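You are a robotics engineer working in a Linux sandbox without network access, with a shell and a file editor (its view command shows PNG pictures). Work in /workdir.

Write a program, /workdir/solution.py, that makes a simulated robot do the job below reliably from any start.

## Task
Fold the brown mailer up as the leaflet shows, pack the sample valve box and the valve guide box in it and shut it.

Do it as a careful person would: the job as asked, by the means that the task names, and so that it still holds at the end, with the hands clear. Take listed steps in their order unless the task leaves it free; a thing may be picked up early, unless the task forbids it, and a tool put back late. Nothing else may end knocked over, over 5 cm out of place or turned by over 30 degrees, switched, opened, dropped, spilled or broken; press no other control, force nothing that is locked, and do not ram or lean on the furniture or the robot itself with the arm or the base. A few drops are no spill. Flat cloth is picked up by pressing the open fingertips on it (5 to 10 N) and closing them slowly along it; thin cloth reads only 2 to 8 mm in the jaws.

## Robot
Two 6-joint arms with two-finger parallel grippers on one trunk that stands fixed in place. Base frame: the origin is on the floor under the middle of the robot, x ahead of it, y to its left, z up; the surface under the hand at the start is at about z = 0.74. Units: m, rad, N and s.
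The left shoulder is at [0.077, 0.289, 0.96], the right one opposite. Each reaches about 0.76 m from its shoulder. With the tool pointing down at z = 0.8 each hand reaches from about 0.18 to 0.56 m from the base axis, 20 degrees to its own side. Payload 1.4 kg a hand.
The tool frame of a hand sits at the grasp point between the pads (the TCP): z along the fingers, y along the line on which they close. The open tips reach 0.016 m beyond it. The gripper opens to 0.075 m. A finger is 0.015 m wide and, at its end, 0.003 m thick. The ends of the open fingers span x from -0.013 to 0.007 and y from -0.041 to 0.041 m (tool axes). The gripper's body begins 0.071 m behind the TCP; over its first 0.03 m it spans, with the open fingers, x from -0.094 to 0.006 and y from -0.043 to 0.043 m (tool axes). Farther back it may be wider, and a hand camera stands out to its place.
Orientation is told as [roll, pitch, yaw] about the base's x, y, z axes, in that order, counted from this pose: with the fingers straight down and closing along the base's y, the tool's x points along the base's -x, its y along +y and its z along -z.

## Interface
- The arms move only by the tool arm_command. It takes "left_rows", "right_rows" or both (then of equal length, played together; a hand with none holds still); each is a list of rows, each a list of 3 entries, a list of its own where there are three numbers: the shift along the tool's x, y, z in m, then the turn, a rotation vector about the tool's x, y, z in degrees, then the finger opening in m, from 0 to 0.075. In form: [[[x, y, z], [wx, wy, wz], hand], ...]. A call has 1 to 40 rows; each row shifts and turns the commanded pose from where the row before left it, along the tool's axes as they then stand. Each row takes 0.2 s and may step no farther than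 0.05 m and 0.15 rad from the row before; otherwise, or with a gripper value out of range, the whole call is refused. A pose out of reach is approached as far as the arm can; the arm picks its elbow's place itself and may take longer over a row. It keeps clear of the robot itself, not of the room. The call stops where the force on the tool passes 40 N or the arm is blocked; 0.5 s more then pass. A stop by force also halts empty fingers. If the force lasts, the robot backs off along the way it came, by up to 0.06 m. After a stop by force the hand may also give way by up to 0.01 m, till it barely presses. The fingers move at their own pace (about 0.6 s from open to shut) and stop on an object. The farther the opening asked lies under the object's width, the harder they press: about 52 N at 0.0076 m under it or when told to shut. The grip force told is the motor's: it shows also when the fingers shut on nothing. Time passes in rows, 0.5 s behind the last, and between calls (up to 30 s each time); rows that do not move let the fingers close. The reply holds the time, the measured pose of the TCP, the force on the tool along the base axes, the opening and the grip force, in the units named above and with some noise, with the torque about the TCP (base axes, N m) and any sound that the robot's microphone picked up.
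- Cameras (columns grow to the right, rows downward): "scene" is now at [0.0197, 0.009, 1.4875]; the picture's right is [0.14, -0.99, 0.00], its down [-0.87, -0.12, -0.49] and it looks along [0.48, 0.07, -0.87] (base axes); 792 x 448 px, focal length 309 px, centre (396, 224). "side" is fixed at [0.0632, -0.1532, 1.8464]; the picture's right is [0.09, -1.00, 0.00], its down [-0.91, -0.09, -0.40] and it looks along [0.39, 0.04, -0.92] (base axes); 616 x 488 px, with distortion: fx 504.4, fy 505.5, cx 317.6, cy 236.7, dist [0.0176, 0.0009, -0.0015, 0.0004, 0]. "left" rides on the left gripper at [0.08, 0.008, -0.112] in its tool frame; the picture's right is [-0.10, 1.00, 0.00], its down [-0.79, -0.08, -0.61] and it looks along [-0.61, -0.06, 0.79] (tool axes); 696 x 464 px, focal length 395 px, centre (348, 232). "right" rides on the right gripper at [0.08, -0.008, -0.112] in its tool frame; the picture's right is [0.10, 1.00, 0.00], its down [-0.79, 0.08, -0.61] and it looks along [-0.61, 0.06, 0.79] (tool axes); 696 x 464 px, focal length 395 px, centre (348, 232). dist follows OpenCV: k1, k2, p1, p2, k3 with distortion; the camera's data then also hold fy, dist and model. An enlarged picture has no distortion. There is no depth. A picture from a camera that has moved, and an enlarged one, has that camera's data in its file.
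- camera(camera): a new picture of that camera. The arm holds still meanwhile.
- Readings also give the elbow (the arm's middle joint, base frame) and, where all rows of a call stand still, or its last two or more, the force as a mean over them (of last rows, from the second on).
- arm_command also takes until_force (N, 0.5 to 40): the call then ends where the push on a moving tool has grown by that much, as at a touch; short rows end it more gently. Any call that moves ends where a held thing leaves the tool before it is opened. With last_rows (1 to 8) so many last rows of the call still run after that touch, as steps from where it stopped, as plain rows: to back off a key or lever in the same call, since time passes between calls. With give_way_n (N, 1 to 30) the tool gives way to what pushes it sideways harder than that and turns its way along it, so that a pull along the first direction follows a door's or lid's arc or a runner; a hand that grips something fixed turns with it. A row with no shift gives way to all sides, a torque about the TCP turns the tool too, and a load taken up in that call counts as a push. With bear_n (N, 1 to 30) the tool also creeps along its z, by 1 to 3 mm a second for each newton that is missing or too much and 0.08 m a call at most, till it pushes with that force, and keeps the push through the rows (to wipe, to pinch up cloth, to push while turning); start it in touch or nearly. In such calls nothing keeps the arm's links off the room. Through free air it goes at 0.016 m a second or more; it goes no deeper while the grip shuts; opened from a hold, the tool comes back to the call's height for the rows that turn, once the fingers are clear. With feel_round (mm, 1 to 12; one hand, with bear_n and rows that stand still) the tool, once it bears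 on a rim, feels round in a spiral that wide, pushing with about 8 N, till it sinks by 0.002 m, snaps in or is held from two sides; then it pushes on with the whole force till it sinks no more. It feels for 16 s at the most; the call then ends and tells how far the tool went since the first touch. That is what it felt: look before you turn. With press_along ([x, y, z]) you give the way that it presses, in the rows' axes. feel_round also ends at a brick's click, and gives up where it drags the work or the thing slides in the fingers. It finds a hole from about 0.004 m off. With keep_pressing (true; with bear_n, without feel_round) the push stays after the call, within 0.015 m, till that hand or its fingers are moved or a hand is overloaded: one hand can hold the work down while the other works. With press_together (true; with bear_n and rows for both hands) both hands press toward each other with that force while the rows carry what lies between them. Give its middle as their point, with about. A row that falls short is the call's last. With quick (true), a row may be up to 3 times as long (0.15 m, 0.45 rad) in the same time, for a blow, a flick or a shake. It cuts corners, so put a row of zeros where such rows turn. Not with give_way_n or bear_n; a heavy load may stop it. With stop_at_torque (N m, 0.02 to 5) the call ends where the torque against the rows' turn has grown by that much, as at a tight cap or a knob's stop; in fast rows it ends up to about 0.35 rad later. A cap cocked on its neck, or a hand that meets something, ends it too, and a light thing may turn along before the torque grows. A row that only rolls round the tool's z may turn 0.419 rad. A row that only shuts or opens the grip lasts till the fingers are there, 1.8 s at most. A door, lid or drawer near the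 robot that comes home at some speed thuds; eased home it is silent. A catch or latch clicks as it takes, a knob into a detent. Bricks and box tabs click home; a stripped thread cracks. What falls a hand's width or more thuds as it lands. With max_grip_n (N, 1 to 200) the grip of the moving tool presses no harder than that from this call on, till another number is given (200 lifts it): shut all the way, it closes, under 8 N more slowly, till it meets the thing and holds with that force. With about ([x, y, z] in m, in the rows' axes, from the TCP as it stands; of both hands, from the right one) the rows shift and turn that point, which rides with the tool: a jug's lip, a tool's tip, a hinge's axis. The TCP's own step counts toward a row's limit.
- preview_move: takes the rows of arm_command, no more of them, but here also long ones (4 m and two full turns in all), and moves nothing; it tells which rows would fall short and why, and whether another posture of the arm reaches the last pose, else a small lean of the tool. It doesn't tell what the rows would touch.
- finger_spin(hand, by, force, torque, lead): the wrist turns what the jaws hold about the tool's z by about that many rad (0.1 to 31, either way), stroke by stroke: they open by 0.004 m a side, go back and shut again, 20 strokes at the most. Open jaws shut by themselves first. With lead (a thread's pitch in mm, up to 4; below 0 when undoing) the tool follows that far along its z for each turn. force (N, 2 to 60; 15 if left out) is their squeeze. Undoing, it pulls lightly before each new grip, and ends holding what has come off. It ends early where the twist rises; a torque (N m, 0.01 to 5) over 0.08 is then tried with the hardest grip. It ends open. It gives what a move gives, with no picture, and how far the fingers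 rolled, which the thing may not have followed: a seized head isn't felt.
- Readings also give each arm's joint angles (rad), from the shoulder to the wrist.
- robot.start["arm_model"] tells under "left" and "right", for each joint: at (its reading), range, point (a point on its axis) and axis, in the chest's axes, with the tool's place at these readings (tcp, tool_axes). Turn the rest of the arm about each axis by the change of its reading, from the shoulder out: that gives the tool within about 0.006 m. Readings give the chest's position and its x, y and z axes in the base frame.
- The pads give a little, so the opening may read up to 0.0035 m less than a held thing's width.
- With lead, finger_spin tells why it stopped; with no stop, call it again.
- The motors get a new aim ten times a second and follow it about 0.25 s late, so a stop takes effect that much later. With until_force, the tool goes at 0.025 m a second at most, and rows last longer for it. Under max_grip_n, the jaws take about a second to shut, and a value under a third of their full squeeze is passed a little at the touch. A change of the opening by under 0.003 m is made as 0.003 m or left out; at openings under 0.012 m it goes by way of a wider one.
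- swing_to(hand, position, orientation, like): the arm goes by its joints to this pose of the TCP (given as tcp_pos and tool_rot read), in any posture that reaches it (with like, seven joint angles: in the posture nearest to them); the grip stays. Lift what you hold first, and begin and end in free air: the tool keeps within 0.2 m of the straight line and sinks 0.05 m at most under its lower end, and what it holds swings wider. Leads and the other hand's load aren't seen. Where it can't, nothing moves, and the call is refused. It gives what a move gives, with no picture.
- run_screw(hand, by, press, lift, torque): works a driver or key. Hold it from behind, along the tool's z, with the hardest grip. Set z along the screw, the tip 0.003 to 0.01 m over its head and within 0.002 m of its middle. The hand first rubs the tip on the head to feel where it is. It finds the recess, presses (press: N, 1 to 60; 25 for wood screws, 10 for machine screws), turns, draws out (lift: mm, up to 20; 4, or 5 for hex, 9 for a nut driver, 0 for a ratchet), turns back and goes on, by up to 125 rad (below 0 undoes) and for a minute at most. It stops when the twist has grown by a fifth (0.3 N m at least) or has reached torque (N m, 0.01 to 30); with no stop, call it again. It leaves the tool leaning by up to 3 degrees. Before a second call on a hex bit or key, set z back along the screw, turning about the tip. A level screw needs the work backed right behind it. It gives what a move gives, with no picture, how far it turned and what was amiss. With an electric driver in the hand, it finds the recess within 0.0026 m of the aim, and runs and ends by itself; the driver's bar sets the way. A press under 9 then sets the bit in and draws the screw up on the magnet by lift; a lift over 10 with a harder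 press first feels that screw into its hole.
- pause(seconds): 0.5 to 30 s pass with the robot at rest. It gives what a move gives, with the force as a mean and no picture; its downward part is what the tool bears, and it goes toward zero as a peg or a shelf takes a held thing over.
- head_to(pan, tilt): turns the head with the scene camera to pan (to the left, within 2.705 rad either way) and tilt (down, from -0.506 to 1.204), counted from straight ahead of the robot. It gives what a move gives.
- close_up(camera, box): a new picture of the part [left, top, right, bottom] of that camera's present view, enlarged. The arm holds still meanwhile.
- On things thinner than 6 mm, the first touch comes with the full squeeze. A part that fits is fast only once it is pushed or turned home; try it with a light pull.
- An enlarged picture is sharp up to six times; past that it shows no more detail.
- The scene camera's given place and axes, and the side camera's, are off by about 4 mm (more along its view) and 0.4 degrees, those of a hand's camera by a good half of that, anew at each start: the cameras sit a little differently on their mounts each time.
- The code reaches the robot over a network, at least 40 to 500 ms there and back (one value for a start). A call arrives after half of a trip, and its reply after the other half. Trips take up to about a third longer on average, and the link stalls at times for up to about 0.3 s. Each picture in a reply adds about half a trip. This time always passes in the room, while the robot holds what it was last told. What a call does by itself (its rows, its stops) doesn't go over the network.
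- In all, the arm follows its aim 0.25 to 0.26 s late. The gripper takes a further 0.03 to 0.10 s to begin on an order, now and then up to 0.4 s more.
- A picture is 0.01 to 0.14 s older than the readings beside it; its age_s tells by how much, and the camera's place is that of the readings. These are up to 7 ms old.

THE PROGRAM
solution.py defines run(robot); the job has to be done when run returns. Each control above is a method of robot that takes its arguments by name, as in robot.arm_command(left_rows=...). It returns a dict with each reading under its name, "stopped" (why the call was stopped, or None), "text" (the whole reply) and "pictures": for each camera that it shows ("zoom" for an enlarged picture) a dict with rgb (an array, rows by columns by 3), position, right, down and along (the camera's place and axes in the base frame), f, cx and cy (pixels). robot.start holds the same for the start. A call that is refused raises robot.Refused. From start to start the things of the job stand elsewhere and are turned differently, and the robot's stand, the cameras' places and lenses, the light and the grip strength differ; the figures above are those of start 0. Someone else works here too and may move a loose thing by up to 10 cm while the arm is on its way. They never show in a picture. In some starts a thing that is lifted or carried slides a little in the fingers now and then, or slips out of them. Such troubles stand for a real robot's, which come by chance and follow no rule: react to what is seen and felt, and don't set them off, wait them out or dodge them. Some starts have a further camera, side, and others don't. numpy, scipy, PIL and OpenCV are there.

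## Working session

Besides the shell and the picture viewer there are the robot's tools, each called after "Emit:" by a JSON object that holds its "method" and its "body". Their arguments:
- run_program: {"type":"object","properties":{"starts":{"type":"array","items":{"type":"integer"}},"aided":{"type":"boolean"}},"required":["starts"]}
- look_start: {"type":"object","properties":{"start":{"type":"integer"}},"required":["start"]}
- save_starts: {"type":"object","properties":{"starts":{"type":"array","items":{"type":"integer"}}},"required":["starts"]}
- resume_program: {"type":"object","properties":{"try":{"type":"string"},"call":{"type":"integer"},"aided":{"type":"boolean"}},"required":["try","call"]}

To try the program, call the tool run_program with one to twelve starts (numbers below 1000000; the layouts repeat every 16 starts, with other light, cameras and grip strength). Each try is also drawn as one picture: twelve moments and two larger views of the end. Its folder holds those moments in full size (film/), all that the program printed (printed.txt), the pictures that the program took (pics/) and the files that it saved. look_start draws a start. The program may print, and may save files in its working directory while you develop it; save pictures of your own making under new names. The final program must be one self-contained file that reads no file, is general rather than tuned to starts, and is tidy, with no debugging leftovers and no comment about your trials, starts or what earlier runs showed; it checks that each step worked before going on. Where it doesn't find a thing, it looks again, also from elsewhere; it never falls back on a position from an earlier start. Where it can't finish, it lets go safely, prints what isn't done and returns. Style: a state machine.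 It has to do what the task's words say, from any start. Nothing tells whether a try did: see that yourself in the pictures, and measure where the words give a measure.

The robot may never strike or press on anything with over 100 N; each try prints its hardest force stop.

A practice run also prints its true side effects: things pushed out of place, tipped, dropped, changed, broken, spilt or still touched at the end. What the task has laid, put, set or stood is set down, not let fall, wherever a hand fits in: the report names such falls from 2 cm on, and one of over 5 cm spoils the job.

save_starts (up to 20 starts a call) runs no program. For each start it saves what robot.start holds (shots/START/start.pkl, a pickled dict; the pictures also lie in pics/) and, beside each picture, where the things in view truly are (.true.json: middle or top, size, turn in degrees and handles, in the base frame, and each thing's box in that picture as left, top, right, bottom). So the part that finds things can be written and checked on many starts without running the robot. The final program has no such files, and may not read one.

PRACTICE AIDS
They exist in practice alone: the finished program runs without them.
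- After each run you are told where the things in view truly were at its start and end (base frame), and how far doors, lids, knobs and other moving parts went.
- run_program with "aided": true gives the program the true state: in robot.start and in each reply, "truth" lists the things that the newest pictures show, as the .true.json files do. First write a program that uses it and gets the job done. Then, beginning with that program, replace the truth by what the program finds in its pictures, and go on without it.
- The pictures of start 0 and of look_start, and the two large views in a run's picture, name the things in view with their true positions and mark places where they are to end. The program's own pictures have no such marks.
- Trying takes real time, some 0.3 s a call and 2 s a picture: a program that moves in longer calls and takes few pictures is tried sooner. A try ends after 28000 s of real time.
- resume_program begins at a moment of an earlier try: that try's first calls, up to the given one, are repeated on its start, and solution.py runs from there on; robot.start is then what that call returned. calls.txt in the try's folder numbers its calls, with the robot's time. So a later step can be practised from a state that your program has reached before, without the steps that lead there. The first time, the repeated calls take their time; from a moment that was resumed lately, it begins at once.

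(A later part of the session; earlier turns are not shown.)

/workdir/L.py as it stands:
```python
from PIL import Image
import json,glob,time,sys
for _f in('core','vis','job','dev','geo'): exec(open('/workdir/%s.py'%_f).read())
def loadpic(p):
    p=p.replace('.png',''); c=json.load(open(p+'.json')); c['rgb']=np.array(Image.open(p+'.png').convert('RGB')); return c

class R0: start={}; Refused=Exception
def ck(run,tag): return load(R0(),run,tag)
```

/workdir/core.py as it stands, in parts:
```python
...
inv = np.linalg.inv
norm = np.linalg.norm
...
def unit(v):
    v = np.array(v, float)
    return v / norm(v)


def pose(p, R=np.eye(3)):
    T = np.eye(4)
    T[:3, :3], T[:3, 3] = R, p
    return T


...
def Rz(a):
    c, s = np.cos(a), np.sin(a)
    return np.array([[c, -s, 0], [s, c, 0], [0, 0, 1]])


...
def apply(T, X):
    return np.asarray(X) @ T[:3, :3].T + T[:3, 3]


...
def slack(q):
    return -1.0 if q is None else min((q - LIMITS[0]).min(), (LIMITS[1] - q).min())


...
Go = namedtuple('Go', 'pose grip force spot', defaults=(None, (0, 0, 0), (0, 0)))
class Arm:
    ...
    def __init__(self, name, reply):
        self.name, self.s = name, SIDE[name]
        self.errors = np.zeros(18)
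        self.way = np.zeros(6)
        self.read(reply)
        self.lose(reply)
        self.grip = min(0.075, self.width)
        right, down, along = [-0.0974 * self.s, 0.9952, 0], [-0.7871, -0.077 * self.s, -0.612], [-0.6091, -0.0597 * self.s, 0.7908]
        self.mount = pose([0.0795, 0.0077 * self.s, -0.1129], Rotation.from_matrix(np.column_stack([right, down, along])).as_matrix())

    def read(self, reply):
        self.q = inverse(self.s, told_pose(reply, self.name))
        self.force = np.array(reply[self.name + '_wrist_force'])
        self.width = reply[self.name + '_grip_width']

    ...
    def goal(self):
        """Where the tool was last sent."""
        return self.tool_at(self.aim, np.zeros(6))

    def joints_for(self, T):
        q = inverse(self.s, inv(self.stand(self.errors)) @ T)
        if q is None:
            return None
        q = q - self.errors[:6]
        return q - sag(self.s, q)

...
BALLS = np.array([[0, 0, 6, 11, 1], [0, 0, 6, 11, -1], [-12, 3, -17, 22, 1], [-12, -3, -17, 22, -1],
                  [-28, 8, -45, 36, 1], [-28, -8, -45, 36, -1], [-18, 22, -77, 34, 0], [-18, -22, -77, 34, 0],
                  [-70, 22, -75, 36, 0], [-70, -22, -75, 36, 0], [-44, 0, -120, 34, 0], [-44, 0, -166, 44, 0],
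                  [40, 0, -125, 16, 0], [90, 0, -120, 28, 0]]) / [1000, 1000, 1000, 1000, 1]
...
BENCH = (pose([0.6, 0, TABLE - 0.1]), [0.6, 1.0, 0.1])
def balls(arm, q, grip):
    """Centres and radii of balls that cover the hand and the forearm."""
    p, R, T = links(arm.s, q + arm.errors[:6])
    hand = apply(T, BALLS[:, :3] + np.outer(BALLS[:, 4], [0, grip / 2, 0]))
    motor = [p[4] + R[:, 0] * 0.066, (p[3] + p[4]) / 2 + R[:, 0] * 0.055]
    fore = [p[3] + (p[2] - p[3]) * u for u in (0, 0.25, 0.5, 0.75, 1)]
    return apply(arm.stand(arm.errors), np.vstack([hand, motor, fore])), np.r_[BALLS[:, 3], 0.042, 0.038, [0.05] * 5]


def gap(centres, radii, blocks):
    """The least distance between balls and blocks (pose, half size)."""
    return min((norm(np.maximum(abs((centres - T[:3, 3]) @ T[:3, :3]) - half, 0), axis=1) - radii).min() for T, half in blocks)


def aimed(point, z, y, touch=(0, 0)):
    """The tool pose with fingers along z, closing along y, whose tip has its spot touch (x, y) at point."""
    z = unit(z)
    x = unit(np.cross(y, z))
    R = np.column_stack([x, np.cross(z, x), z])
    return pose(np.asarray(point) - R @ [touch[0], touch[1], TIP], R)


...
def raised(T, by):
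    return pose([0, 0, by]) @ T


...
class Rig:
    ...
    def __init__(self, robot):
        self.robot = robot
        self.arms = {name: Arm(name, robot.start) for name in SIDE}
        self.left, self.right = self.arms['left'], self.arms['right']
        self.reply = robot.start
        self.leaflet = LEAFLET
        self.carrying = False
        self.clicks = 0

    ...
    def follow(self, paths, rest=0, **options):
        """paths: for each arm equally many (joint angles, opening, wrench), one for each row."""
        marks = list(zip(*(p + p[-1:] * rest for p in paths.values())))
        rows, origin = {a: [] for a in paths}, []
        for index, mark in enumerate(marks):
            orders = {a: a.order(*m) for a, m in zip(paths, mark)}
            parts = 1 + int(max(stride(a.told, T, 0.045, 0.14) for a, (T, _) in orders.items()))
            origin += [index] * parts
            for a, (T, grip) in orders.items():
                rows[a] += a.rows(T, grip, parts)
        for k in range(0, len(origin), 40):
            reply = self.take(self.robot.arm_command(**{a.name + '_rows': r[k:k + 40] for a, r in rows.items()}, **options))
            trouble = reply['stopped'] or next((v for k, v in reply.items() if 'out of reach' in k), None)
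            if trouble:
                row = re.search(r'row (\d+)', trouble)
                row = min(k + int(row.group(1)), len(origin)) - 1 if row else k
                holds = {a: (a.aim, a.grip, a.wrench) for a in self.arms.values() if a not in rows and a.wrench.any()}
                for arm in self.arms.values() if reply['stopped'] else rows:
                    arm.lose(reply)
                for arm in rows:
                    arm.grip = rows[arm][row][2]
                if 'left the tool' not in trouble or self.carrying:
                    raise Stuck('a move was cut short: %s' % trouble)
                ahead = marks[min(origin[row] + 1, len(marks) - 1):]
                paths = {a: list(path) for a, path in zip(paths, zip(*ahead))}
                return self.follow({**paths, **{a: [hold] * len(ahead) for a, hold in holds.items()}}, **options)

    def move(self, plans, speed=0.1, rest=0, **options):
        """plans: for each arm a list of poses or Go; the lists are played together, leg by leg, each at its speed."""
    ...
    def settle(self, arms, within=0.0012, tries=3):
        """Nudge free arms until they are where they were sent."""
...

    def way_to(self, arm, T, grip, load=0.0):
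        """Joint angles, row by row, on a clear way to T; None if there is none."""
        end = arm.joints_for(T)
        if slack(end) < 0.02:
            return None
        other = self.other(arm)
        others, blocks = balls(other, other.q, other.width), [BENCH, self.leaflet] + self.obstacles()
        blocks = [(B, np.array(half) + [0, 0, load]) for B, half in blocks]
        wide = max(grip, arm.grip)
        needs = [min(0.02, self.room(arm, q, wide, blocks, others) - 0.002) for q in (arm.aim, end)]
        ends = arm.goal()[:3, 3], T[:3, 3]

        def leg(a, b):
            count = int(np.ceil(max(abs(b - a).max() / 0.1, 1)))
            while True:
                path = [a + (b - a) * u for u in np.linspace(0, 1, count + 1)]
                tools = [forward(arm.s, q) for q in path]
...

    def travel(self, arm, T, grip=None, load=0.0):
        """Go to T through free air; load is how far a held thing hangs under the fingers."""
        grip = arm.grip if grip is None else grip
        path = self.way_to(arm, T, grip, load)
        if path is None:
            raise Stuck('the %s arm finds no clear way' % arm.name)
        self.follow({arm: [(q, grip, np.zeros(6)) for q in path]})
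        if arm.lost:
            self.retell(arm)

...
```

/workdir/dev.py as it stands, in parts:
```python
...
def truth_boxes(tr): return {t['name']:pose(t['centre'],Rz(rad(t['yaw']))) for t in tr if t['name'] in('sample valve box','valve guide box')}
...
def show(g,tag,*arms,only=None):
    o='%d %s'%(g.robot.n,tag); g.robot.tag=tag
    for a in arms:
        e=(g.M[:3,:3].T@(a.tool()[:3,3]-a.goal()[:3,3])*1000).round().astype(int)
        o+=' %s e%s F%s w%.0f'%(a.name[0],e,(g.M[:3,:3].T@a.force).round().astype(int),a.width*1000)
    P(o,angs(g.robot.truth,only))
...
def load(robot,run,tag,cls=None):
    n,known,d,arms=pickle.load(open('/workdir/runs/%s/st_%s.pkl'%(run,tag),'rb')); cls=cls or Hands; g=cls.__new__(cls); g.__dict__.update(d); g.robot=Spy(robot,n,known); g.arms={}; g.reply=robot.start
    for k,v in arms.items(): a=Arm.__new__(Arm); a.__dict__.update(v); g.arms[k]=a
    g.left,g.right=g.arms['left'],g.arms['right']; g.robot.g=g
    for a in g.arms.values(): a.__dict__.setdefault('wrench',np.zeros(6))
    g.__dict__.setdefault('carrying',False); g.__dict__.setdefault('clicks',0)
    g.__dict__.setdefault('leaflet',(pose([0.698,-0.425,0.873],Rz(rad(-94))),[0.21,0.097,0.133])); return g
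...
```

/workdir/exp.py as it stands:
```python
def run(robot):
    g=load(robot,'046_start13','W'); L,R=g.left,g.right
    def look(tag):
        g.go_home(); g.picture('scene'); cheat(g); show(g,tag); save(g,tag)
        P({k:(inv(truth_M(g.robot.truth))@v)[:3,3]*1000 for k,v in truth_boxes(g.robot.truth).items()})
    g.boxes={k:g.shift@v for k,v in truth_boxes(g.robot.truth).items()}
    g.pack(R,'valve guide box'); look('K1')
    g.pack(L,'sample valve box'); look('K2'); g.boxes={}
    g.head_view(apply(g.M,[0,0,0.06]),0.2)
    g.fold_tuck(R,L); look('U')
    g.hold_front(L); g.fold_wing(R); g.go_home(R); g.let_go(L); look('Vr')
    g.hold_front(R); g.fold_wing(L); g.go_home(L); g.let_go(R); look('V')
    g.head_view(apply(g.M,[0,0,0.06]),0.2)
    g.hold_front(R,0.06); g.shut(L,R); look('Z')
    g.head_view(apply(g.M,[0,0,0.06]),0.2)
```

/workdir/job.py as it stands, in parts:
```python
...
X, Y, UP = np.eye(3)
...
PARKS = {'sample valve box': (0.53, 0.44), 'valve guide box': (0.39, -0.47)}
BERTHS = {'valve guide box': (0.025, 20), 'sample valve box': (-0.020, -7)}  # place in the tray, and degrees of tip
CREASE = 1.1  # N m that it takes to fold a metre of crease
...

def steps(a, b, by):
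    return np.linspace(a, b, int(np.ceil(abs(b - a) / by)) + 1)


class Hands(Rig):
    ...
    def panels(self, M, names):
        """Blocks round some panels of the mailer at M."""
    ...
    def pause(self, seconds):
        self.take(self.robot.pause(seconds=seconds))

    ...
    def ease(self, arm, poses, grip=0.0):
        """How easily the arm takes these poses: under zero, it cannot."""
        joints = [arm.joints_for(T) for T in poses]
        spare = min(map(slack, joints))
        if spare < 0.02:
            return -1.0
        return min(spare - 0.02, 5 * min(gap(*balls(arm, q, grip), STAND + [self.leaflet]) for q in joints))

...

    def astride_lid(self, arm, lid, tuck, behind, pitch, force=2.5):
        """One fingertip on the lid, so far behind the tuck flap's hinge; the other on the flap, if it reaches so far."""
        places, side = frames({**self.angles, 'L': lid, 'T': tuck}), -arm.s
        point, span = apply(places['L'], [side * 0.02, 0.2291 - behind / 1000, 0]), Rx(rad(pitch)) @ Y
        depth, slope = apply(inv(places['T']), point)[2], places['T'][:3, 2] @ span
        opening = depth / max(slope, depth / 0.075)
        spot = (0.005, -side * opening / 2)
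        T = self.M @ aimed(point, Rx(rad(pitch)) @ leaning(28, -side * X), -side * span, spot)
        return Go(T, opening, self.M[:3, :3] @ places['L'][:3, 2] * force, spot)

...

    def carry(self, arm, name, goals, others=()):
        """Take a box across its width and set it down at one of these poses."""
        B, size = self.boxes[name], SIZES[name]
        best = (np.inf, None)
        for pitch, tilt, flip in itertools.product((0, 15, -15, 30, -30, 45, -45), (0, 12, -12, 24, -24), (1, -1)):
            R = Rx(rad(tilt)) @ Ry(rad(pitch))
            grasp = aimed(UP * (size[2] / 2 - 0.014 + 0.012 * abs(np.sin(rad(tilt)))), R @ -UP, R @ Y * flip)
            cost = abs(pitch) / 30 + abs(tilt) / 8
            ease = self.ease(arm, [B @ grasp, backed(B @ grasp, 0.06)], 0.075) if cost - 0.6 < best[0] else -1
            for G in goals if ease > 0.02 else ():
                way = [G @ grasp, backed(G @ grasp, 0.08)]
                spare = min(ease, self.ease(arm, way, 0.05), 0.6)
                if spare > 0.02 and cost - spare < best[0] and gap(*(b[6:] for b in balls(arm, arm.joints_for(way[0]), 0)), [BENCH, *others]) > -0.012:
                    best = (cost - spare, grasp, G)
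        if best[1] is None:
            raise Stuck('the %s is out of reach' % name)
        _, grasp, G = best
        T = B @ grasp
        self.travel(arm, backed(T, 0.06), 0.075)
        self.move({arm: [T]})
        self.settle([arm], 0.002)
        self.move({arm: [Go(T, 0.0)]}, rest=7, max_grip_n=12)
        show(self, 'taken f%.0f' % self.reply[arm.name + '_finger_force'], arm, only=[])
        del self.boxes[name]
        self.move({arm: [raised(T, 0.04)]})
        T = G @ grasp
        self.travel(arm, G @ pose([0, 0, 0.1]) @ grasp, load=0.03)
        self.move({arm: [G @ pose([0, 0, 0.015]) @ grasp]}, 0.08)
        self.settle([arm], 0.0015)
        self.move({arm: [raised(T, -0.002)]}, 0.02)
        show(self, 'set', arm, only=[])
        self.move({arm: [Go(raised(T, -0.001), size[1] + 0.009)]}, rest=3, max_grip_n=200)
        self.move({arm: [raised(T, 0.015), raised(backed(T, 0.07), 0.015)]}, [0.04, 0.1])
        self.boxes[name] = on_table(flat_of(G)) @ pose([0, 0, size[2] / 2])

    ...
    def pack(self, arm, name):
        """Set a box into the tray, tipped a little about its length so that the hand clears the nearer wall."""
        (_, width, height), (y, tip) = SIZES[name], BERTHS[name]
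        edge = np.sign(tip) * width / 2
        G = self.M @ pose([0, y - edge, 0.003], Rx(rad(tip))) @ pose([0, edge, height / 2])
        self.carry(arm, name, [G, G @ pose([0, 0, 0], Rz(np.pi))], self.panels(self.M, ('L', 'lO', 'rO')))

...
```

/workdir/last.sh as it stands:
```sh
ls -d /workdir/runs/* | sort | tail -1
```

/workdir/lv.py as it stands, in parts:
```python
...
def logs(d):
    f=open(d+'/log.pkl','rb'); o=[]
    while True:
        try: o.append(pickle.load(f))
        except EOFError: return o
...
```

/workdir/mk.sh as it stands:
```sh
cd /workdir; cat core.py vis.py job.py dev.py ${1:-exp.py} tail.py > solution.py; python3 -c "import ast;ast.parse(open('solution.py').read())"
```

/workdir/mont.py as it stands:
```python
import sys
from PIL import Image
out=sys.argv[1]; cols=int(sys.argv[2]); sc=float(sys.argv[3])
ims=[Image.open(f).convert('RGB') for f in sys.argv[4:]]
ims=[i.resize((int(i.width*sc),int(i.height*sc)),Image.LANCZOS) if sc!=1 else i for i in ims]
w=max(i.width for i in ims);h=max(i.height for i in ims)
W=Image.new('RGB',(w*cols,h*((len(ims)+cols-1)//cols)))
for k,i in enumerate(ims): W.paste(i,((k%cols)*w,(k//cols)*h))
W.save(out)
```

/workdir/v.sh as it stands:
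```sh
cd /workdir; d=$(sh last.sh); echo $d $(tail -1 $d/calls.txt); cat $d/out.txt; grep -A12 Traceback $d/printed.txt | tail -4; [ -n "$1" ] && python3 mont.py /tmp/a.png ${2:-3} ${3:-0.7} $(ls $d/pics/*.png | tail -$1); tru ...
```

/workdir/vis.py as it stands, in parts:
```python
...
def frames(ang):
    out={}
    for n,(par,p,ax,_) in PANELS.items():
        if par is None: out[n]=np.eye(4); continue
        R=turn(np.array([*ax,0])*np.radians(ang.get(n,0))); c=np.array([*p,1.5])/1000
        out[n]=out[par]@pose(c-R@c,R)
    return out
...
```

View /tmp/a.png

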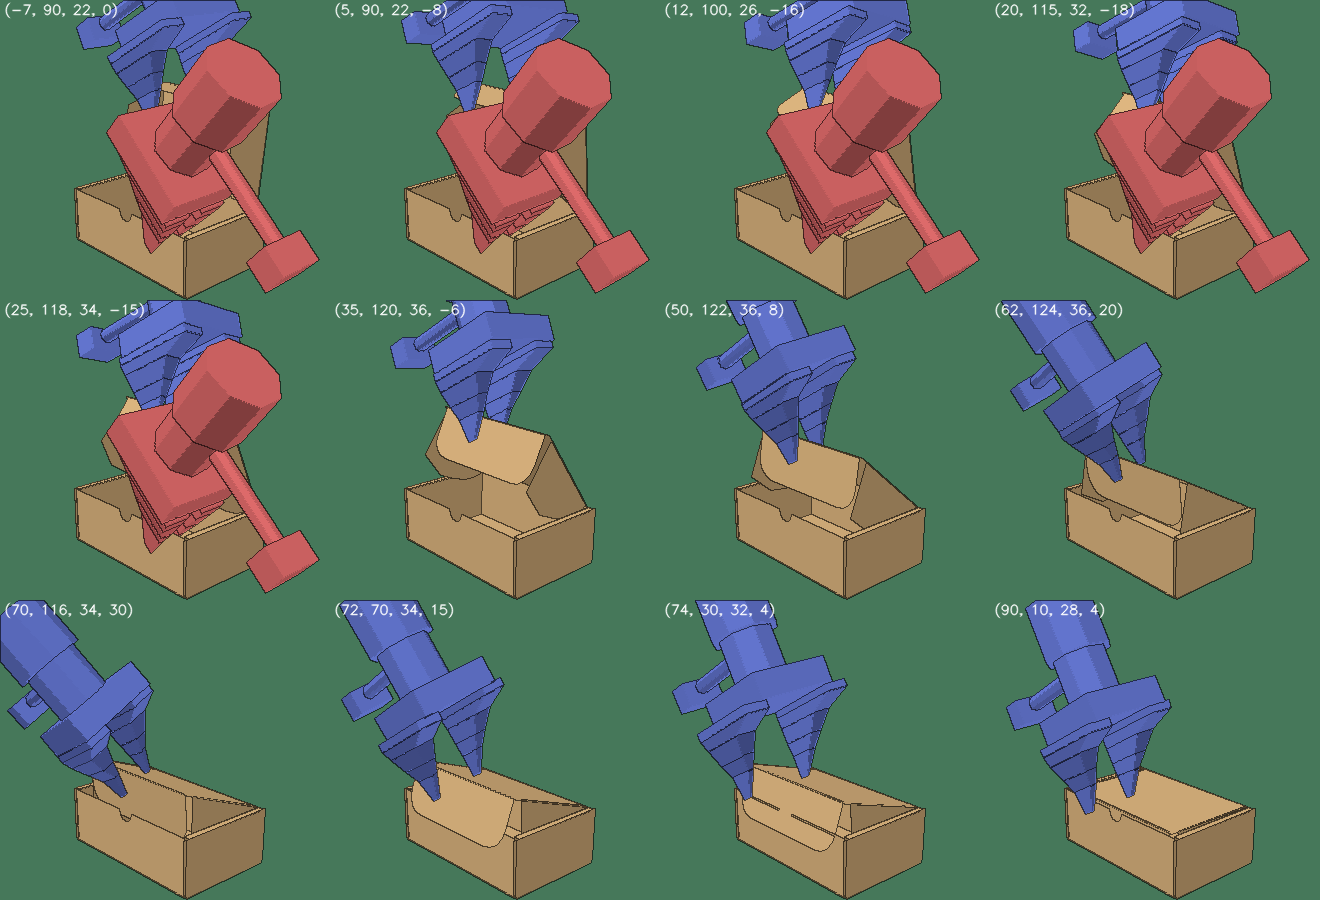

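```bash
cd /workdir; python3 - <<'E'
s=open('job.py').read()
a=s.index("    def astride_lid(")
b=s.index("    def carry(")
s=s[:a]+'''    def astride_lid(self, arm, lid, tuck, on_lid, on_tuck, force):
        """One fingertip on the lid and the other on the tuck flap, so many mm from the hinge between them."""
        places, side = frames({**self.angles, 'L': lid, 'T': tuck}), -arm.s
        back = apply(places['L'], [side * 0.015, 0.2291 - on_lid / 1000, 0])
        span = back - apply(places['T'], [side * 0.015, 0.2291 + on_tuck / 1000, 0])
        spot = (0.004, -side * norm(span) / 2)
        z = np.cross(unit(span), X) - 0.45 * side * X
        return Go(self.M @ aimed(back, z, -side * span, spot), norm(span), -force * UP, spot)

    def shut(self, arm):
        """Fold the lid down between two fingertips that keep the tuck flap bent in, so that it enters behind the front wall."""
        way = [self.astride_lid(arm, *row) for row in LID_WAY]
        self.travel(arm, raised(way[0].pose, 0.04), way[0].grip)
        self.move({arm: way[:1]})
        self.settle([arm], 0.002)
        for go, row in zip(way[1:], LID_WAY[1:]):
            self.move({arm: [go]}, 0.05)
            show(self, 'lid%d' % row[0], arm, only=['L', 'T', 'lW', 'rW'])
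        self.pause(10)
        T = arm.goal()
        self.move({arm: [T, raised(T, 0.06)]}, 0.04)
        self.angles.update(L=90, T=90)

'''+s[b:]
s=s.replace("\n\n\ndef steps(",'''
# The way of two fingertips that shut the lid: angles of lid and tuck flap, mm from their hinge on each, and the push.
LID_WAY = [(-3, 80, 20, 46, 0), (0, 100, 30, 45, 1), (3, 118, 36, 43, 3), (20, 120, 36, 41, 3), (35, 121, 36, 38, 3), (50, 122, 36, 34, 3),
           (62, 124, 36, 30, 3), (70, 116, 35, 30, 3), (72, 70, 34, 36, 3), (74, 35, 32, 45, 3), (82, 15, 30, 45, 4), (90, 8, 28, 45, 12)]


def steps(''')
s=s.replace("(-0.020, -7)}","(-0.019, 0)}")
s=s.replace("def carry(self, arm, name, goals, others=()):","def carry(self, arm, name, goals, narrow=False):")
s=s.replace("if spare > 0.02 and cost - spare < best[0] and gap(*(b[6:] for b in balls(arm, arm.joints_for(way[0]), 0)), [BENCH, *others]) > -0.012:","if spare > 0.02 and cost - spare < best[0] and way[0][2, 0] < (0.1 if narrow else 0.6):")
s=s.replace("G = self.M @ pose([0, y - edge, 0.003]","G = self.M @ pose([-arm.s * (0.125 - length) / 4, y - edge, 0.003]").replace("(_, width, height), (y, tip)","(length, width, height), (y, tip)")
s=s.replace("Rz(np.pi))], self.panels(self.M, ('L', 'lO', 'rO')))","Rz(np.pi))], True)")
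open('job.py','w').write(s)
E
sed -i 's/g.hold_front(R,0.06); g.shut(L,R)/g.shut(L)/' exp.py; sh mk.sh; python3 fake.py 13 4
```

```text
1102 pack  r.j5/T=1 r.finger/F=4 r.finger/lFE=3 r.finger/lO=2 r.finger/lT=0 r.finger/lI=0
1103 pack  l.finger/F=0
1105 fold_tuck  l.body/lW=3 l.tip/L=-2 l.tip/lW=-2 l.finger/L=0 l.finger/lW=-2
1105 fold_tuck  r.tip/T=-3 r.finger/T=-7 r.finger/L=3 r.body/T=-15
1105 fold_tuck  l.body/lW=3 l.tip/L=-2 l.tip/lW=-2 l.finger/L=0 l.finger/lW=-2
1106 hold_front  l.tip/F=-2 l.finger/F=-2
1106 fold_wing  r.tip/rW=-3
1106 let_go  l.tip/F=-2 l.finger/F=-2
1107 hold_front  r.tip/F=-2 r.finger/F=-2
1107 fold_wing  l.tip/lW=-3
1107 let_go  r.tip/F=-2 r.finger/F=-2
goal [0.433 0.024 0.962] q None slack -1.0
STUCK the left arm finds no clear way [('run', 1109), ('shut', 915), ('tr', 45), ('travel', 443)]
```

```bash
cd /workdir; sed -i 's|(0.125 - length) / 4|(0.125 - length) / 2.2|; s|LID_WAY = \[(-3, 80, 20, 46, 0), (0, 100, 30, 45, 1), (3, 118, 36, 43, 3)|LID_WAY = [(-3, 92, 12, 48, 0), (0, 104, 27, 46, 1), (3, 118, 36, 43, 3)|; s|self.travel(arm, raised(way\[0\].pose, 0.04), way\[0\].grip)|self.travel(arm, raised(way[0].pose, 0.025), way[0].grip)|' job.py; sed -i 's|self.move({arm: way\[:1\]})\n        self.settle|XX|' job.py; cat > /tmp/t.py <<'E'
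exec(open('/workdir/L.py').read())
g=ck('046_start13','W'); L,R=g.left,g.right
g.angles.update(T=90,lW=90,rW=90)
for row in LID_WAY:
    for a in (L,R):
        go=g.astride_lid(a,*row); an={**g.angles,'L':row[0],'T':max(row[1],90)}
        z=g.M[:3,:3].T@go.pose[:3,2]
        print(row,'w%.0f'%(go.grip*1000),'gam %.0f'%np.degrees(np.arctan2(z[1],-z[2])),'slack %.2f %.2f'%(slack(a.joints_for(go.pose)),slack(a.joints_for(raised(go.pose,0.025)))),'ease %.2f'%g.ease(a,[go.pose]),end=' | ')
    print()
E
python3 /tmp/t.py; sh mk.sh; python3 fake.py 13 4 | grep -v fold_
```

```text
(-3, 92, 12, 48, 0) w51 gam -17 slack 0.21 0.09 ease 0.19 | (-3, 92, 12, 48, 0) w51 gam -17 slack -0.08 -1.00 ease -1.00 | 
(0, 104, 27, 46, 1) w50 gam -21 slack 0.16 0.04 ease 0.14 | (0, 104, 27, 46, 1) w50 gam -21 slack -0.16 -1.00 ease -1.00 | 
(3, 118, 36, 43, 3) w44 gam -21 slack 0.22 0.11 ease 0.20 | (3, 118, 36, 43, 3) w44 gam -21 slack -0.07 -0.26 ease -1.00 | 
(20, 120, 36, 41, 3) w41 gam -5 slack 0.72 0.63 ease 0.70 | (20, 120, 36, 41, 3) w41 gam -5 slack 0.55 0.46 ease 0.53 | 
(35, 121, 36, 38, 3) w39 gam 7 slack 1.03 0.94 ease 0.65 | (35, 121, 36, 38, 3) w39 gam 7 slack 0.91 0.82 ease 0.58 | 
(50, 122, 36, 34, 3) w37 gam 18 slack 0.99 1.05 ease 0.52 | (50, 122, 36, 34, 3) w37 gam 18 slack 1.03 1.08 ease 0.52 | 
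(62, 124, 36, 30, 3) w34 gam 24 slack 0.85 0.90 ease 0.41 | (62, 124, 36, 30, 3) w34 gam 24 slack 0.87 0.92 ease 0.40 | 
(70, 116, 35, 30, 3) w37 gam 31 slack 0.74 0.78 ease 0.31 | (70, 116, 35, 30, 3) w37 gam 31 slack 0.74 0.78 ease 0.32 | 
(72, 70, 34, 36, 3) w59 gam 17 slack 0.87 0.92 ease 0.37 | (72, 70, 34, 36, 3) w59 gam 17 slack 0.89 0.94 ease 0.36 | 
(74, 35, 32, 45, 3) w74 gam 4 slack 1.03 1.08 ease 0.44 | (74, 35, 32, 45, 3) w74 gam 4 slack 1.06 0.96 ease 0.44 | 
(82, 15, 30, 45, 4) w75 gam 0 slack 1.05 1.06 ease 0.44 | (82, 15, 30, 45, 4) w75 gam 0 slack 1.03 0.93 ease 0.44 | 
(90, 8, 28, 45, 12) w73 gam 4 slack 0.96 1.01 ease 0.39 | (90, 8, 28, 45, 12) w73 gam 4 slack 1.01 1.05 ease 0.38 | 
1102 pack  r.j5/T=-1 r.finger/F=4
1103 pack  l.finger/F=0
1106 hold_front  l.tip/F=-2 l.finger/F=-2
1106 let_go  l.tip/F=-2 l.finger/F=-2
1107 hold_front  r.tip/F=-2 r.finger/F=-2
1107 let_go  r.tip/F=-2 r.finger/F=-2
goal [0.427 0.024 0.949] q [ 0.548  1.045  0.377  1.691  1.03  -0.895] slack -0.15486576697954435
rooms [np.float64(0.198), np.float64(0.208), np.float64(0.161), np.float64(0.205)] obst 0.02151362564426988 all 0.20830893264229017
STUCK the left arm finds no clear way [('run', 1109), ('shut', 915), ('tr', 45), ('travel', 443)]
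```

```bash
cd /workdir; sed -i 's|LID_WAY = \[(-3, 92, 12, 48, 0), (0, 104, 27, 46, 1), (3, 118, 36, 43, 3), (20, 120, 36, 41, 3)|LID_WAY = [(-3, 86, -3, 44, 0), (0, 104, 13, 44, 1), (3, 118, 23, 42, 3), (20, 120, 32, 40, 3)|' job.py; python3 /tmp/t.py | head -4; sh mk.sh; python3 fake.py 13 | tail -3
```

```text
(-3, 86, -3, 44, 0) w45 gam -6 slack 0.46 0.36 ease 0.44 | (-3, 86, -3, 44, 0) w45 gam -6 slack 0.27 0.16 ease 0.25 | 
(0, 104, 13, 44, 1) w45 gam -6 slack 0.54 0.44 ease 0.52 | (0, 104, 13, 44, 1) w45 gam -6 slack 0.36 0.25 ease 0.34 | 
(3, 118, 23, 42, 3) w40 gam -4 slack 0.61 0.52 ease 0.59 | (3, 118, 23, 42, 3) w40 gam -4 slack 0.44 0.34 ease 0.42 | 
(20, 120, 32, 40, 3) w39 gam -1 slack 0.80 0.70 ease 0.69 | (20, 120, 32, 40, 3) w39 gam -1 slack 0.64 0.55 ease 0.62 | 
dry run ok
```

Emit:
{"method": "resume_program", "body": {"try": "046_start13", "call": 320, "aided": true}}

```text
start 13: the program ran to its end; ended at 963 s after 36 calls; force stops 0; side effects: none; picture: runs/047_start13/film.png
truly, at the start (base frame, m): brown mailer middle [0.356, -0.043, 0.741], turned -91.0 degrees; sample valve box middle [0.353, 0.221, 0.757], turned -167.0 degrees; brown mailer inside top [0.36, -0.043, 0.743], turned -91.0 degrees; valve guide box middle [0.416, -0.375, 0.75], turned 103.0 degrees; brown mailer left front ear middle [0.27, 0.073, 0.741], turned to -0.0 degrees (shut 90.0, open 0.0); brown mailer left outer wall middle [0.357, 0.082, 0.741], turned to -0.0 degrees (shut 90.0, open 0.0); brown mailer left wall top middle [0.357, 0.117, 0.741], turned to 0.0 degrees (shut 90.0, open 0.0); brown mailer left inner wall middle [0.358, 0.151, 0.741], turned to 0.0 degrees (shut 90.0, open 0.0); brown mailer right front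 ear middle [0.268, -0.157, 0.741], turned to -0.0 degrees (shut 90.0, open 0.0); brown mailer right outer wall middle [0.354, -0.168, 0.741], turned to -0.0 degrees (shut 90.0, open 0.0); brown mailer right wall top middle [0.354, -0.203, 0.741], turned to 0.0 degrees (shut 90.0, open 0.0); brown mailer front wall middle [0.268, -0.042, 0.741], turned to 0.0 degrees (shut 90.0, open 0.0); brown mailer right inner wall middle [0.354, -0.237, 0.741], turned to 0.0 degrees (shut 90.0, open 0.0); brown mailer left back ear middle [0.444, 0.071, 0.741], turned to 0.0 degrees (shut 90.0, open 0.0); brown mailer right back ear middle [0.441, -0.159, 0.741], turned to 0.0 degrees (shut 90.0, open 0.0); brown mailer back wall middle [0.444, -0.044, 0.741], turned to -0.0 degrees (shut 90.0, open 0.0)
truly, at the end (base frame, m): brown mailer middle [0.236, -0.022, 0.741], turned -82.0 degrees; sample valve box middle [0.384, -0.008, 0.757], turned 92.0 degrees; brown mailer inside top [0.24, -0.021, 0.743], turned -82.0 degrees; valve guide box middle [0.266, -0.045, 0.753], turned -79.0 degrees; brown mailer left lid wing middle [0.266, 0.089, 0.859], turned to 0.1 degrees (shut 90.0, open 0.0); brown mailer left wall top middle [0.223, 0.068, 0.805], turned to 89.5 degrees (shut 90.0, open 0.0); brown mailer left outer wall middle [0.223, 0.071, 0.773], turned to 89.6 degrees (shut 90.0, open 0.0); brown mailer left inner wall middle [0.224, 0.064, 0.774], turned to 89.9 degrees (shut 90.0, open 0.0); brown mailer tuck flap middle [0.258, -0.018, 0.937], turned to 17.4 degrees (shut 90.0, open 0.0); brown mailer lid middle [0.281, -0.015, 0.859], turned to 9.0 degrees (shut 90.0, open 0.0); brown mailer left front ear middle [0.192, 0.063, 0.772], turned to 89.5 degrees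 (shut 90.0, open 0.0); brown mailer back wall middle [0.291, -0.014, 0.773], turned to 91.2 degrees (shut 90.0, open 0.0); brown mailer front wall middle [0.18, -0.03, 0.773], turned to 89.5 degrees (shut 90.0, open 0.0); brown mailer right lid wing middle [0.295, -0.12, 0.859], turned to 1.2 degrees (shut 90.0, open 0.0); brown mailer right wall top middle [0.249, -0.111, 0.805], turned to 88.8 degrees (shut 90.0, open 0.0); brown mailer right inner wall middle [0.248, -0.107, 0.774], turned to 90.5 degrees (shut 90.0, open 0.0)
truly, parts that move: brown mailer left front ear turns from 90 (shut) to 0 (open) degrees: -0 at the start, -0 to 90.3 on the way, 89.5 at the end; brown mailer left outer wall turns from 90 (shut) to 0 (open) degrees: -0 at the start, -0 to 90.4 on the way, 89.6 at the end; brown mailer left wall top turns from 90 (shut) to 0 (open) degrees: 0 at the start, 0 to 90.6 on the way, 89.5 at the end; brown mailer left inner wall turns from 90 (shut) to 0 (open) degrees: 0 at the start, 0 to 109.5 on the way, 89.9 at the end; brown mailer right front ear turns from 90 (shut) to 0 (open) degrees: -0 at the start, -0 to 89.5 on the way, 89.5 at the end; brown mailer right outer wall turns from 90 (shut) to 0 (open) degrees: -0 at the start, -0 to 89.6 on the way, 89.6 at the end; brown mailer right wall top turns from 90 (shut) to 0 (open) degrees: 0 at the start, 0 to 88.9 on the way, 88.8 at the end; brown mailer front wall turns from 90 (shut) to 0 (open) degrees: 0 at the start, 0 to 89.5 on the way, 89.5 at the end
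```

```bash
cd /workdir; sh v.sh | sed 's/lBE.*lO=90 lT=[0-9]* //; s/rBE.*rT=[0-9]* //' | cut -c1-170; d=$(sh last.sh); python3 mont.py /tmp/a.png 3 0.6 $d/pics/*zoom*.png
```

```text
/workdir/runs/047_start13 356 962.8 s arm_command
324 taken f14 r e[-1 -1 -1] F[ 0 -1  0] w42 M(372 0 0)-88/0
331 set r e[ 0 -2  4] F[ 0 -2  3] w42 M(372 0 0)-88/0
337 K1 B=89 F=89 T=17 M(372 0 0)-88/0
== saved K1 call 337 t 910.1
{'sample valve box': array([-429.256,  172.086,   17.   ]), 'valve guide box': array([27.716, 20.045, 13.   ])}
340 taken f13 l e[ 2  0 -4] F[ 1 -3  1] w35 M(372 0 0)-88/0
  ~ 347 stopped in row 1 (left hand) the held thing left the tool; the commanded pose is now the measured o
349 set l e[ 0 -1 12] F[ 0  0 10] w0 M(266 -23 0)-88/0
354 K2 B=91 F=90 L=9 T=17 M(236 -22 0)-82/0
== saved K2 call 354 t 957.8
{'sample valve box': array([  6.734, 148.508,  17.   ]), 'valve guide box': array([26.951, 26.507, 13.   ])}
EXC Stuck the left arm does not reach [('run', 1105), ('fold_tuck', 868), ('pinch', 699), ('move', 358)]
```

View /tmp/a.png

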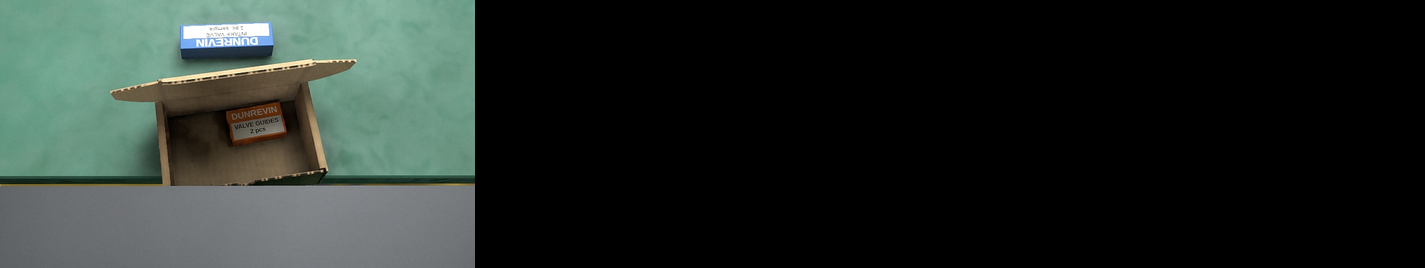

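```bash
cd /workdir; python3 lv.py - 340 350 | sed 's/lBE.*rT=[0-9]* //' | cut -c1-150; python3 - <<'E'
exec(open('lv.py').read().split("if __name__")[0])
for e in logs('runs/047_start13'):
    if 340<=e['n']<=350:
        T=e['hands']['left'][0]; b=truth_boxes(e['truth'])['sample valve box']
        print(e['n'],'z',T[:3,2],'x',T[:3,0],'box',b[:3,3],e['t'])
E
```

```text
340 l[-427  172   16] e[ 2  0 -4] F[ 1 -3  1] w35 B=89 F=89 T=17 M(372 0 0)-88/0
341 l[-426  169   50] e[  3  -3 -10] F[ 0  0 -2] w35 B=89 F=89 T=17 M(372 0 0)-88/0
342 l[-422   75  255] e[-422   91  131] F[ 1 -2 -2] w35 B=89 F=89 T=17 M(372 0 0)-88/0
343 l[  0 -23 121] e[ 0 -4 -2] F[ 2  1 -1] w35 B=91 F=89 L=12 T=17 M(282 -23 0)-88/0
344 l[  4 -17  75] e[ 4  2 37] F[ 0  1 17] w38 B=91 F=89 L=17 T=17 M(278 -23 0)-88/0
345 l[  5 -17  73] e[ 5  1 35] F[ 2  0 20] w39 B=91 F=89 L=16 T=17 M(278 -23 1)-88/0
346 l[  5 -17  70] e[ 5  2 32] F[ 0 -2 18] w40 B=91 F=89 L=16 T=17 M(278 -23 0)-88/0
347 l[ -4 -15  35] e[-4  4 -3] F[2 1 0] w26 B=91 F=89 L=9 T=17 M(267 -23 0)-87/0
348 l[ -2 -19  36] e[-1  0 -2] F[ 2  3 -1] w11 B=91 F=89 L=9 T=17 M(266 -23 0)-88/0
349 l[  0 -20  33] e[ 0 -1 12] F[ 0  0 10] w0 B=91 F=89 L=9 T=17 M(266 -23 0)-88/0
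350 l[  0 -23  34] e[ 0 -3 12] F[0 0 7] w45 B=91 F=90 L=11 T=17 M(255 -24 0)-88/0
340 z [-0.001 -0.008 -1.   ] x [-0.928  0.372 -0.002] box [0.528 0.432 0.757] 919.6
341 z [-0.015 -0.011 -1.   ] x [-0.928  0.373  0.01 ] box [0.525 0.431 0.789] 920.9
342 z [ 0.191  0.036 -0.981] x [-0.962 -0.19  -0.194] box [0.432 0.426 0.996] 929.9
343 z [-0.002  0.003 -1.   ] x [-0.047  0.999  0.003] box [ 0.348 -0.004  0.857] 935.9
344 z [ 0.033 -0.015 -0.999] x [-0.049  0.999 -0.017] box [ 0.354 -0.008  0.818] 938.3
345 z [ 0.026 -0.023 -0.999] x [-0.042  0.999 -0.024] box [ 0.354 -0.008  0.818] 939.2
346 z [ 0.017 -0.031 -0.999] x [-0.045  0.998 -0.032] box [ 0.356 -0.008  0.816] 940.6
347 z [ 0.008  0.012 -1.   ] x [-0.05   0.999  0.011] box [ 0.369 -0.008  0.757] 942.2
348 z [-0.004  0.004 -1.   ] x [-0.049  0.999  0.004] box [ 0.369 -0.008  0.757] 943.1
349 z [-0.005 -0.002 -1.   ] x [-0.049  0.999 -0.001] box [ 0.369 -0.008  0.757] 944.8
350 z [-0.008  0.002 -1.   ] x [-0.049  0.999  0.003] box [ 0.384 -0.008  0.757] 946.3
```

```bash
cd /workdir; python3 - <<'E'
s=open('core.py').read()
s=s.replace("        self.way = np.zeros(6)\n        self.read(reply)","        self.way = np.zeros(6)\n        self.cargo = np.zeros((0, 5))\n        self.read(reply)")
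s=s.replace('''    hand = apply(T, BALLS[:, :3] + np.outer(BALLS[:, 4], [0, grip / 2, 0]))''','''    parts = np.vstack([BALLS, arm.cargo])
    hand = apply(T, parts[:, :3] + np.outer(parts[:, 4], [0, grip / 2, 0]))''')
s=s.replace("np.r_[BALLS[:, 3], 0.042","np.r_[parts[:, 3], 0.042").replace("cover the hand and the forearm","cover the hand, what it carries, and the forearm")
s=s.replace("def way_to(self, arm, T, grip, load=0.0):","def way_to(self, arm, T, grip):")
s=s.replace("        blocks = [(B, np.array(half) + [0, 0, load]) for B, half in blocks]\n","")
s=s.replace('''    def travel(self, arm, T, grip=None, load=0.0):
        """Go to T through free air; load is how far a held thing hangs under the fingers."""''','''    def travel(self, arm, T, grip=None):
        """Go to T through free air."""''')
s=s.replace("self.way_to(arm, T, grip, load)","self.way_to(arm, T, grip)")
s=s.replace("        self.carrying = False\n","")
s=s.replace("if 'left the tool' not in trouble or self.carrying:","if 'left the tool' not in trouble or any(len(a.cargo) for a in rows):")
open('core.py','w').write(s)
s=open('dev.py').read()
s=s.replace("a.__dict__.setdefault('wrench',np.zeros(6))","a.__dict__.setdefault('wrench',np.zeros(6)); a.__dict__.setdefault('cargo',np.zeros((0,5)))")
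open('dev.py','w').write(s)
s=open('job.py').read()
a=s.index("        del self.boxes[name]\n")
b=s.index("        self.settle([arm], 0.0015)")
s=s[:a]+'''        del self.boxes[name]
        arm.cargo = np.array([[*apply(inv(grasp), X * x), norm(size[1:]) / 2, 0] for x in np.linspace(-0.42, 0.42, 5) * size[0]])
        self.move({arm: [raised(T, 0.045)]})
        T, over, lowered = (G @ pose([0, 0, height]) @ grasp for height in (0, 0.092, 0.015))
        beside = pose(self.M[:3, 0] * -arm.s * 0.23) @ over
        way = [raised(beside, -0.045), beside, over] if narrow else [raised(T, 0.045)]
        self.travel(arm, way[0])
        self.move({arm: way + [lowered]}, 0.09)
        arm.cargo = arm.cargo[:0]
'''+s[b:]
s=s.replace("'valve guide box': (0.025, 20)","'valve guide box': (0.028, 20)")
open('job.py','w').write(s)
E
sed -i 's/^    g.pack(R,.valve guide box.); look(.K1.)//; s/046_start13.,.W./047_start13'"','K1'"'/' exp.py; cat exp.py | head -9;  sh mk.sh; python3 fake.py 13 10 | grep pack
```

```text
def run(robot):
    g=load(robot,'047_start13','K1'); L,R=g.left,g.right
    def look(tag):
        g.go_home(); g.picture('scene'); cheat(g); show(g,tag); save(g,tag)
        P({k:(inv(truth_M(g.robot.truth))@v)[:3,3]*1000 for k,v in truth_boxes(g.robot.truth).items()})
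    g.boxes={k:g.shift@v for k,v in truth_boxes(g.robot.truth).items()}

    g.pack(L,'sample valve box'); look('K2'); g.boxes={}
    g.head_view(apply(g.M,[0,0,0.06]),0.2)
1107 pack  l.j5/T=-1 l.tip/F=7 l.finger/F=0
```

Emit:
{"method": "resume_program", "body": {"try": "047_start13", "call": 337, "aided": true}}

```text
start 13: the program ran to its end; ended at 1153 s after 85 calls; force stops 0; side effects: none; picture: runs/048_start13/film.png
truly, at the start (base frame, m): brown mailer middle [0.356, -0.043, 0.741], turned -91.0 degrees; sample valve box middle [0.353, 0.221, 0.757], turned -167.0 degrees; brown mailer inside top [0.36, -0.043, 0.743], turned -91.0 degrees; valve guide box middle [0.416, -0.375, 0.75], turned 103.0 degrees; brown mailer left front ear middle [0.27, 0.073, 0.741], turned to -0.0 degrees (shut 90.0, open 0.0); brown mailer left outer wall middle [0.357, 0.082, 0.741], turned to -0.0 degrees (shut 90.0, open 0.0); brown mailer left wall top middle [0.357, 0.117, 0.741], turned to 0.0 degrees (shut 90.0, open 0.0); brown mailer left inner wall middle [0.358, 0.151, 0.741], turned to 0.0 degrees (shut 90.0, open 0.0); brown mailer right front ear middle [0.268, -0.157, 0.741], turned to -0.0 degrees (shut 90.0, open 0.0); brown mailer right outer wall middle [0.354, -0.168, 0.741], turned to -0.0 degrees (shut 90.0, open 0.0); brown mailer right wall top middle [0.354, -0.203, 0.741], turned to 0.0 degrees (shut 90.0, open 0.0); brown mailer front wall middle [0.268, -0.042, 0.741], turned to 0.0 degrees (shut 90.0, open 0.0); brown mailer right inner wall middle [0.354, -0.237, 0.741], turned to 0.0 degrees (shut 90.0, open 0.0); brown mailer left back ear middle [0.444, 0.071, 0.741], turned to 0.0 degrees (shut 90.0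, open 0.0); brown mailer right back ear middle [0.441, -0.159, 0.741], turned to 0.0 degrees (shut 90.0, open 0.0); brown mailer back wall middle [0.444, -0.044, 0.741], turned to -0.0 degrees (shut 90.0, open 0.0)
truly, at the end (base frame, m): brown mailer middle [0.372, 0.004, 0.742], turned -82.0 degrees; sample valve box middle [0.347, -0.004, 0.76], turned 95.0 degrees; brown mailer inside top [0.376, 0.004, 0.743], turned -82.0 degrees; valve guide box middle [0.392, -0.024, 0.753], turned -85.0 degrees; brown mailer left lid wing middle [0.364, 0.085, 0.83], turned to 91.1 degrees (shut 90.0, open 0.0); brown mailer left wall top middle [0.361, 0.093, 0.805], turned to 89.3 degrees (shut 90.0, open 0.0)
truly, parts that move: brown mailer left front ear turns from 90 (shut) to 0 (open) degrees: -0 at the start, -0 to -0 on the way, -0 at the end; brown mailer left outer wall turns from 90 (shut) to 0 (open) degrees: -0 at the start, -0 to 89.6 on the way, 89.6 at the end; brown mailer left wall top turns from 90 (shut) to 0 (open) degrees: 0 at the start, 0 to 89.5 on the way, 89.3 at the end; brown mailer left inner wall turns from 90 (shut) to 0 (open) degrees: 0 at the start, 0 to 90 on the way, 90 at the end; brown mailer right front ear turns from 90 (shut) to 0 (open) degrees: -0 at the start, -0 to -0 on the way, -0 at the end; brown mailer right outer wall turns from 90 (shut) to 0 (open) degrees: -0 at the start, -0 to 89.6 on the way, 89.6 at the end; brown mailer right wall top turns from 90 (shut) to 0 (open) degrees: 0 at the start, 0 to 95.7 on the way, 94.9 at the end; brown mailer front wall turns from 90 (shut) to 0 (open) degrees: 0 at the start, 0 to 91.2 on the way, 89.9 at the end
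```

```bash
cd /workdir; sh v.sh | sed 's/lBE.*lO=90 lT=[0-9]* //; s/rBE.*rT=[0-9]* //' | cut -c1-170; d=$(sh last.sh); python3 mont.py /tmp/a.png 3 0.6 $d/pics/*zoom*.png
```

```text
/workdir/runs/048_start13 422 1153.1 s close_up
342 taken f13 l e[-1 -2 -2] F[0 1 1] w35 M(372 0 0)-88/0
347 set l e[ 0 -1  2] F[ 1 -1  1] w35 M(372 0 0)-88/0
351 K2 B=89 F=89 T=17 M(372 0 0)-88/0
== saved K2 call 351 t 947.1
{'sample valve box': array([  5.333, -19.198,  20.   ]), 'valve guide box': array([28.751, 21.009, 13.   ])}
355 lid held l e[ 1  1 -1] F[-2 -1  1] w2 B=89 F=89 T=17 M(372 0 0)-88/0
357 tuck r e[ 2 -4 -1] F[-2  4  3] w0 l e[ 1  0 -1] F[-3 -1  2] w2 B=90 F=89 T=36 M(372 -1 0)-89/0
358 tuck r e[-1 25 12] F[-1  4  5] w0 l e[ 1  0 -1] F[-2 -2  2] w2 B=90 F=89 T=36 M(372 -1 0)-89/0
359 tuck r e[-1 30 22] F[ 0 -1  7] w0 l e[ 1  1 -1] F[1 1 0] w2 B=90 F=89 T=32 M(372 -1 1)-88/0
366 U B=90 F=89 T=20 M(366 -6 0)-89/0
== saved U call 366 t 998.0
{'sample valve box': array([  5.633, -21.102,  20.   ]), 'valve guide box': array([29.327, 18.491, 13.   ])}
374 wing r e[0 1 1] F[1 0 0] w0 B=91 F=91 L=9 T=20 rW=21 M(366 -5 2)-89/2
375 wing r e[ 7 20  9] F[5 5 1] w0 B=91 F=91 L=15 T=20 rW=28 M(366 -5 3)-89/2
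376 wing r e[24 30 10] F[7 0 3] w0 B=91 F=90 L=7 T=20 rW=61 M(373 6 0)-84/0
383 Vr B=91 F=90 L=5 T=20 rW=34 M(367 3 0)-87/0
== saved Vr call 383 t 1050.9
{'sample valve box': array([  5.944, -20.339,  20.   ]), 'valve guide box': array([30.007, 18.455, 13.   ])}
392 wing l e[0 0 0] F[-2  4 -1] w0 B=91 F=91 L=12 T=20 lW=35 rW=34 M(369 3 1)-86/1
393 wing l e[1 1 0] F[-2  1  0] w0 B=91 F=90 L=5 T=20 lW=103 rW=34 M(369 3 0)-86/0
394 wing l e[-3  6  1] F[-1 -2  2] w0 B=89 F=90 T=20 lW=152 rW=34 M(369 3 0)-87/0
401 V B=89 F=90 L=3 T=20 lW=91 rW=34 M(369 3 0)-87/0
== saved V call 401 t 1107.4
{'sample valve box': array([  5.891, -21.338,  20.   ]), 'valve guide box': array([30.007, 18.455, 13.   ])}
407 lid0 l e[-3 -2 -9] F[2 2 1] w46 L=3 T=20 lW=91 rW=34 M(369 3 0)-87/0
408 lid3 l e[-3 -3 -1] F[2 1 5] w40 L=5 T=21 lW=91 rW=34 M(369 3 0)-87/0
409 lid20 l e[-4  3  1] F[0 2 2] w40 L=12 T=21 lW=91 rW=34 M(368 4 0)-86/0
410 lid35 l e[0 9 9] F[0 1 5] w39 L=22 T=18 lW=91 rW=33 M(374 4 0)-78/0
411 lid50 l e[ 3 16 17] F[2 1 8] w37 L=27 T=31 lW=91 rW=31 M(373 4 0)-78/0
412 lid62 l e[ 4 19 24] F[ 2  1 13] w37 L=32 T=36 lW=91 rW=26 M(373 4 1)-78/0
413 lid70 l e[ 8 18 25] F[-4 -3 12] w40 L=37 T=44 lW=91 rW=17 M(370 3 1)-79/0
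414 lid72 l e[11 16 15] F[-3 -2 10] w60 L=47 T=21 lW=91 rW=6 M(369 2 1)-81/0
415 lid74 l e[10 20 13] F[-2  0  7] w73 L=51 T=5 lW=91 rW=2 M(374 1 0)-81/0
416 lid82 l e[10 18 11] F[-2 -1  8] w72 L=63 T=-22 lW=91 rW=-7 M(374 1 0)-81/0
417 lid90 l e[ 9 10  0] F[3 2 9] w73 L=84 T=-47 lW=91 rW=-23 M(373 2 1)-81/0
421 Z B=91 F=90 L=53 T=-26 lW=91 rW=-4 M(372 4 1)-82/0
== saved Z call 421 t 1152.7
{'sample valve box': array([  4.443, -25.87 ,  20.   ]), 'valve guide box': array([30.511, 15.909, 13.   ])}
```

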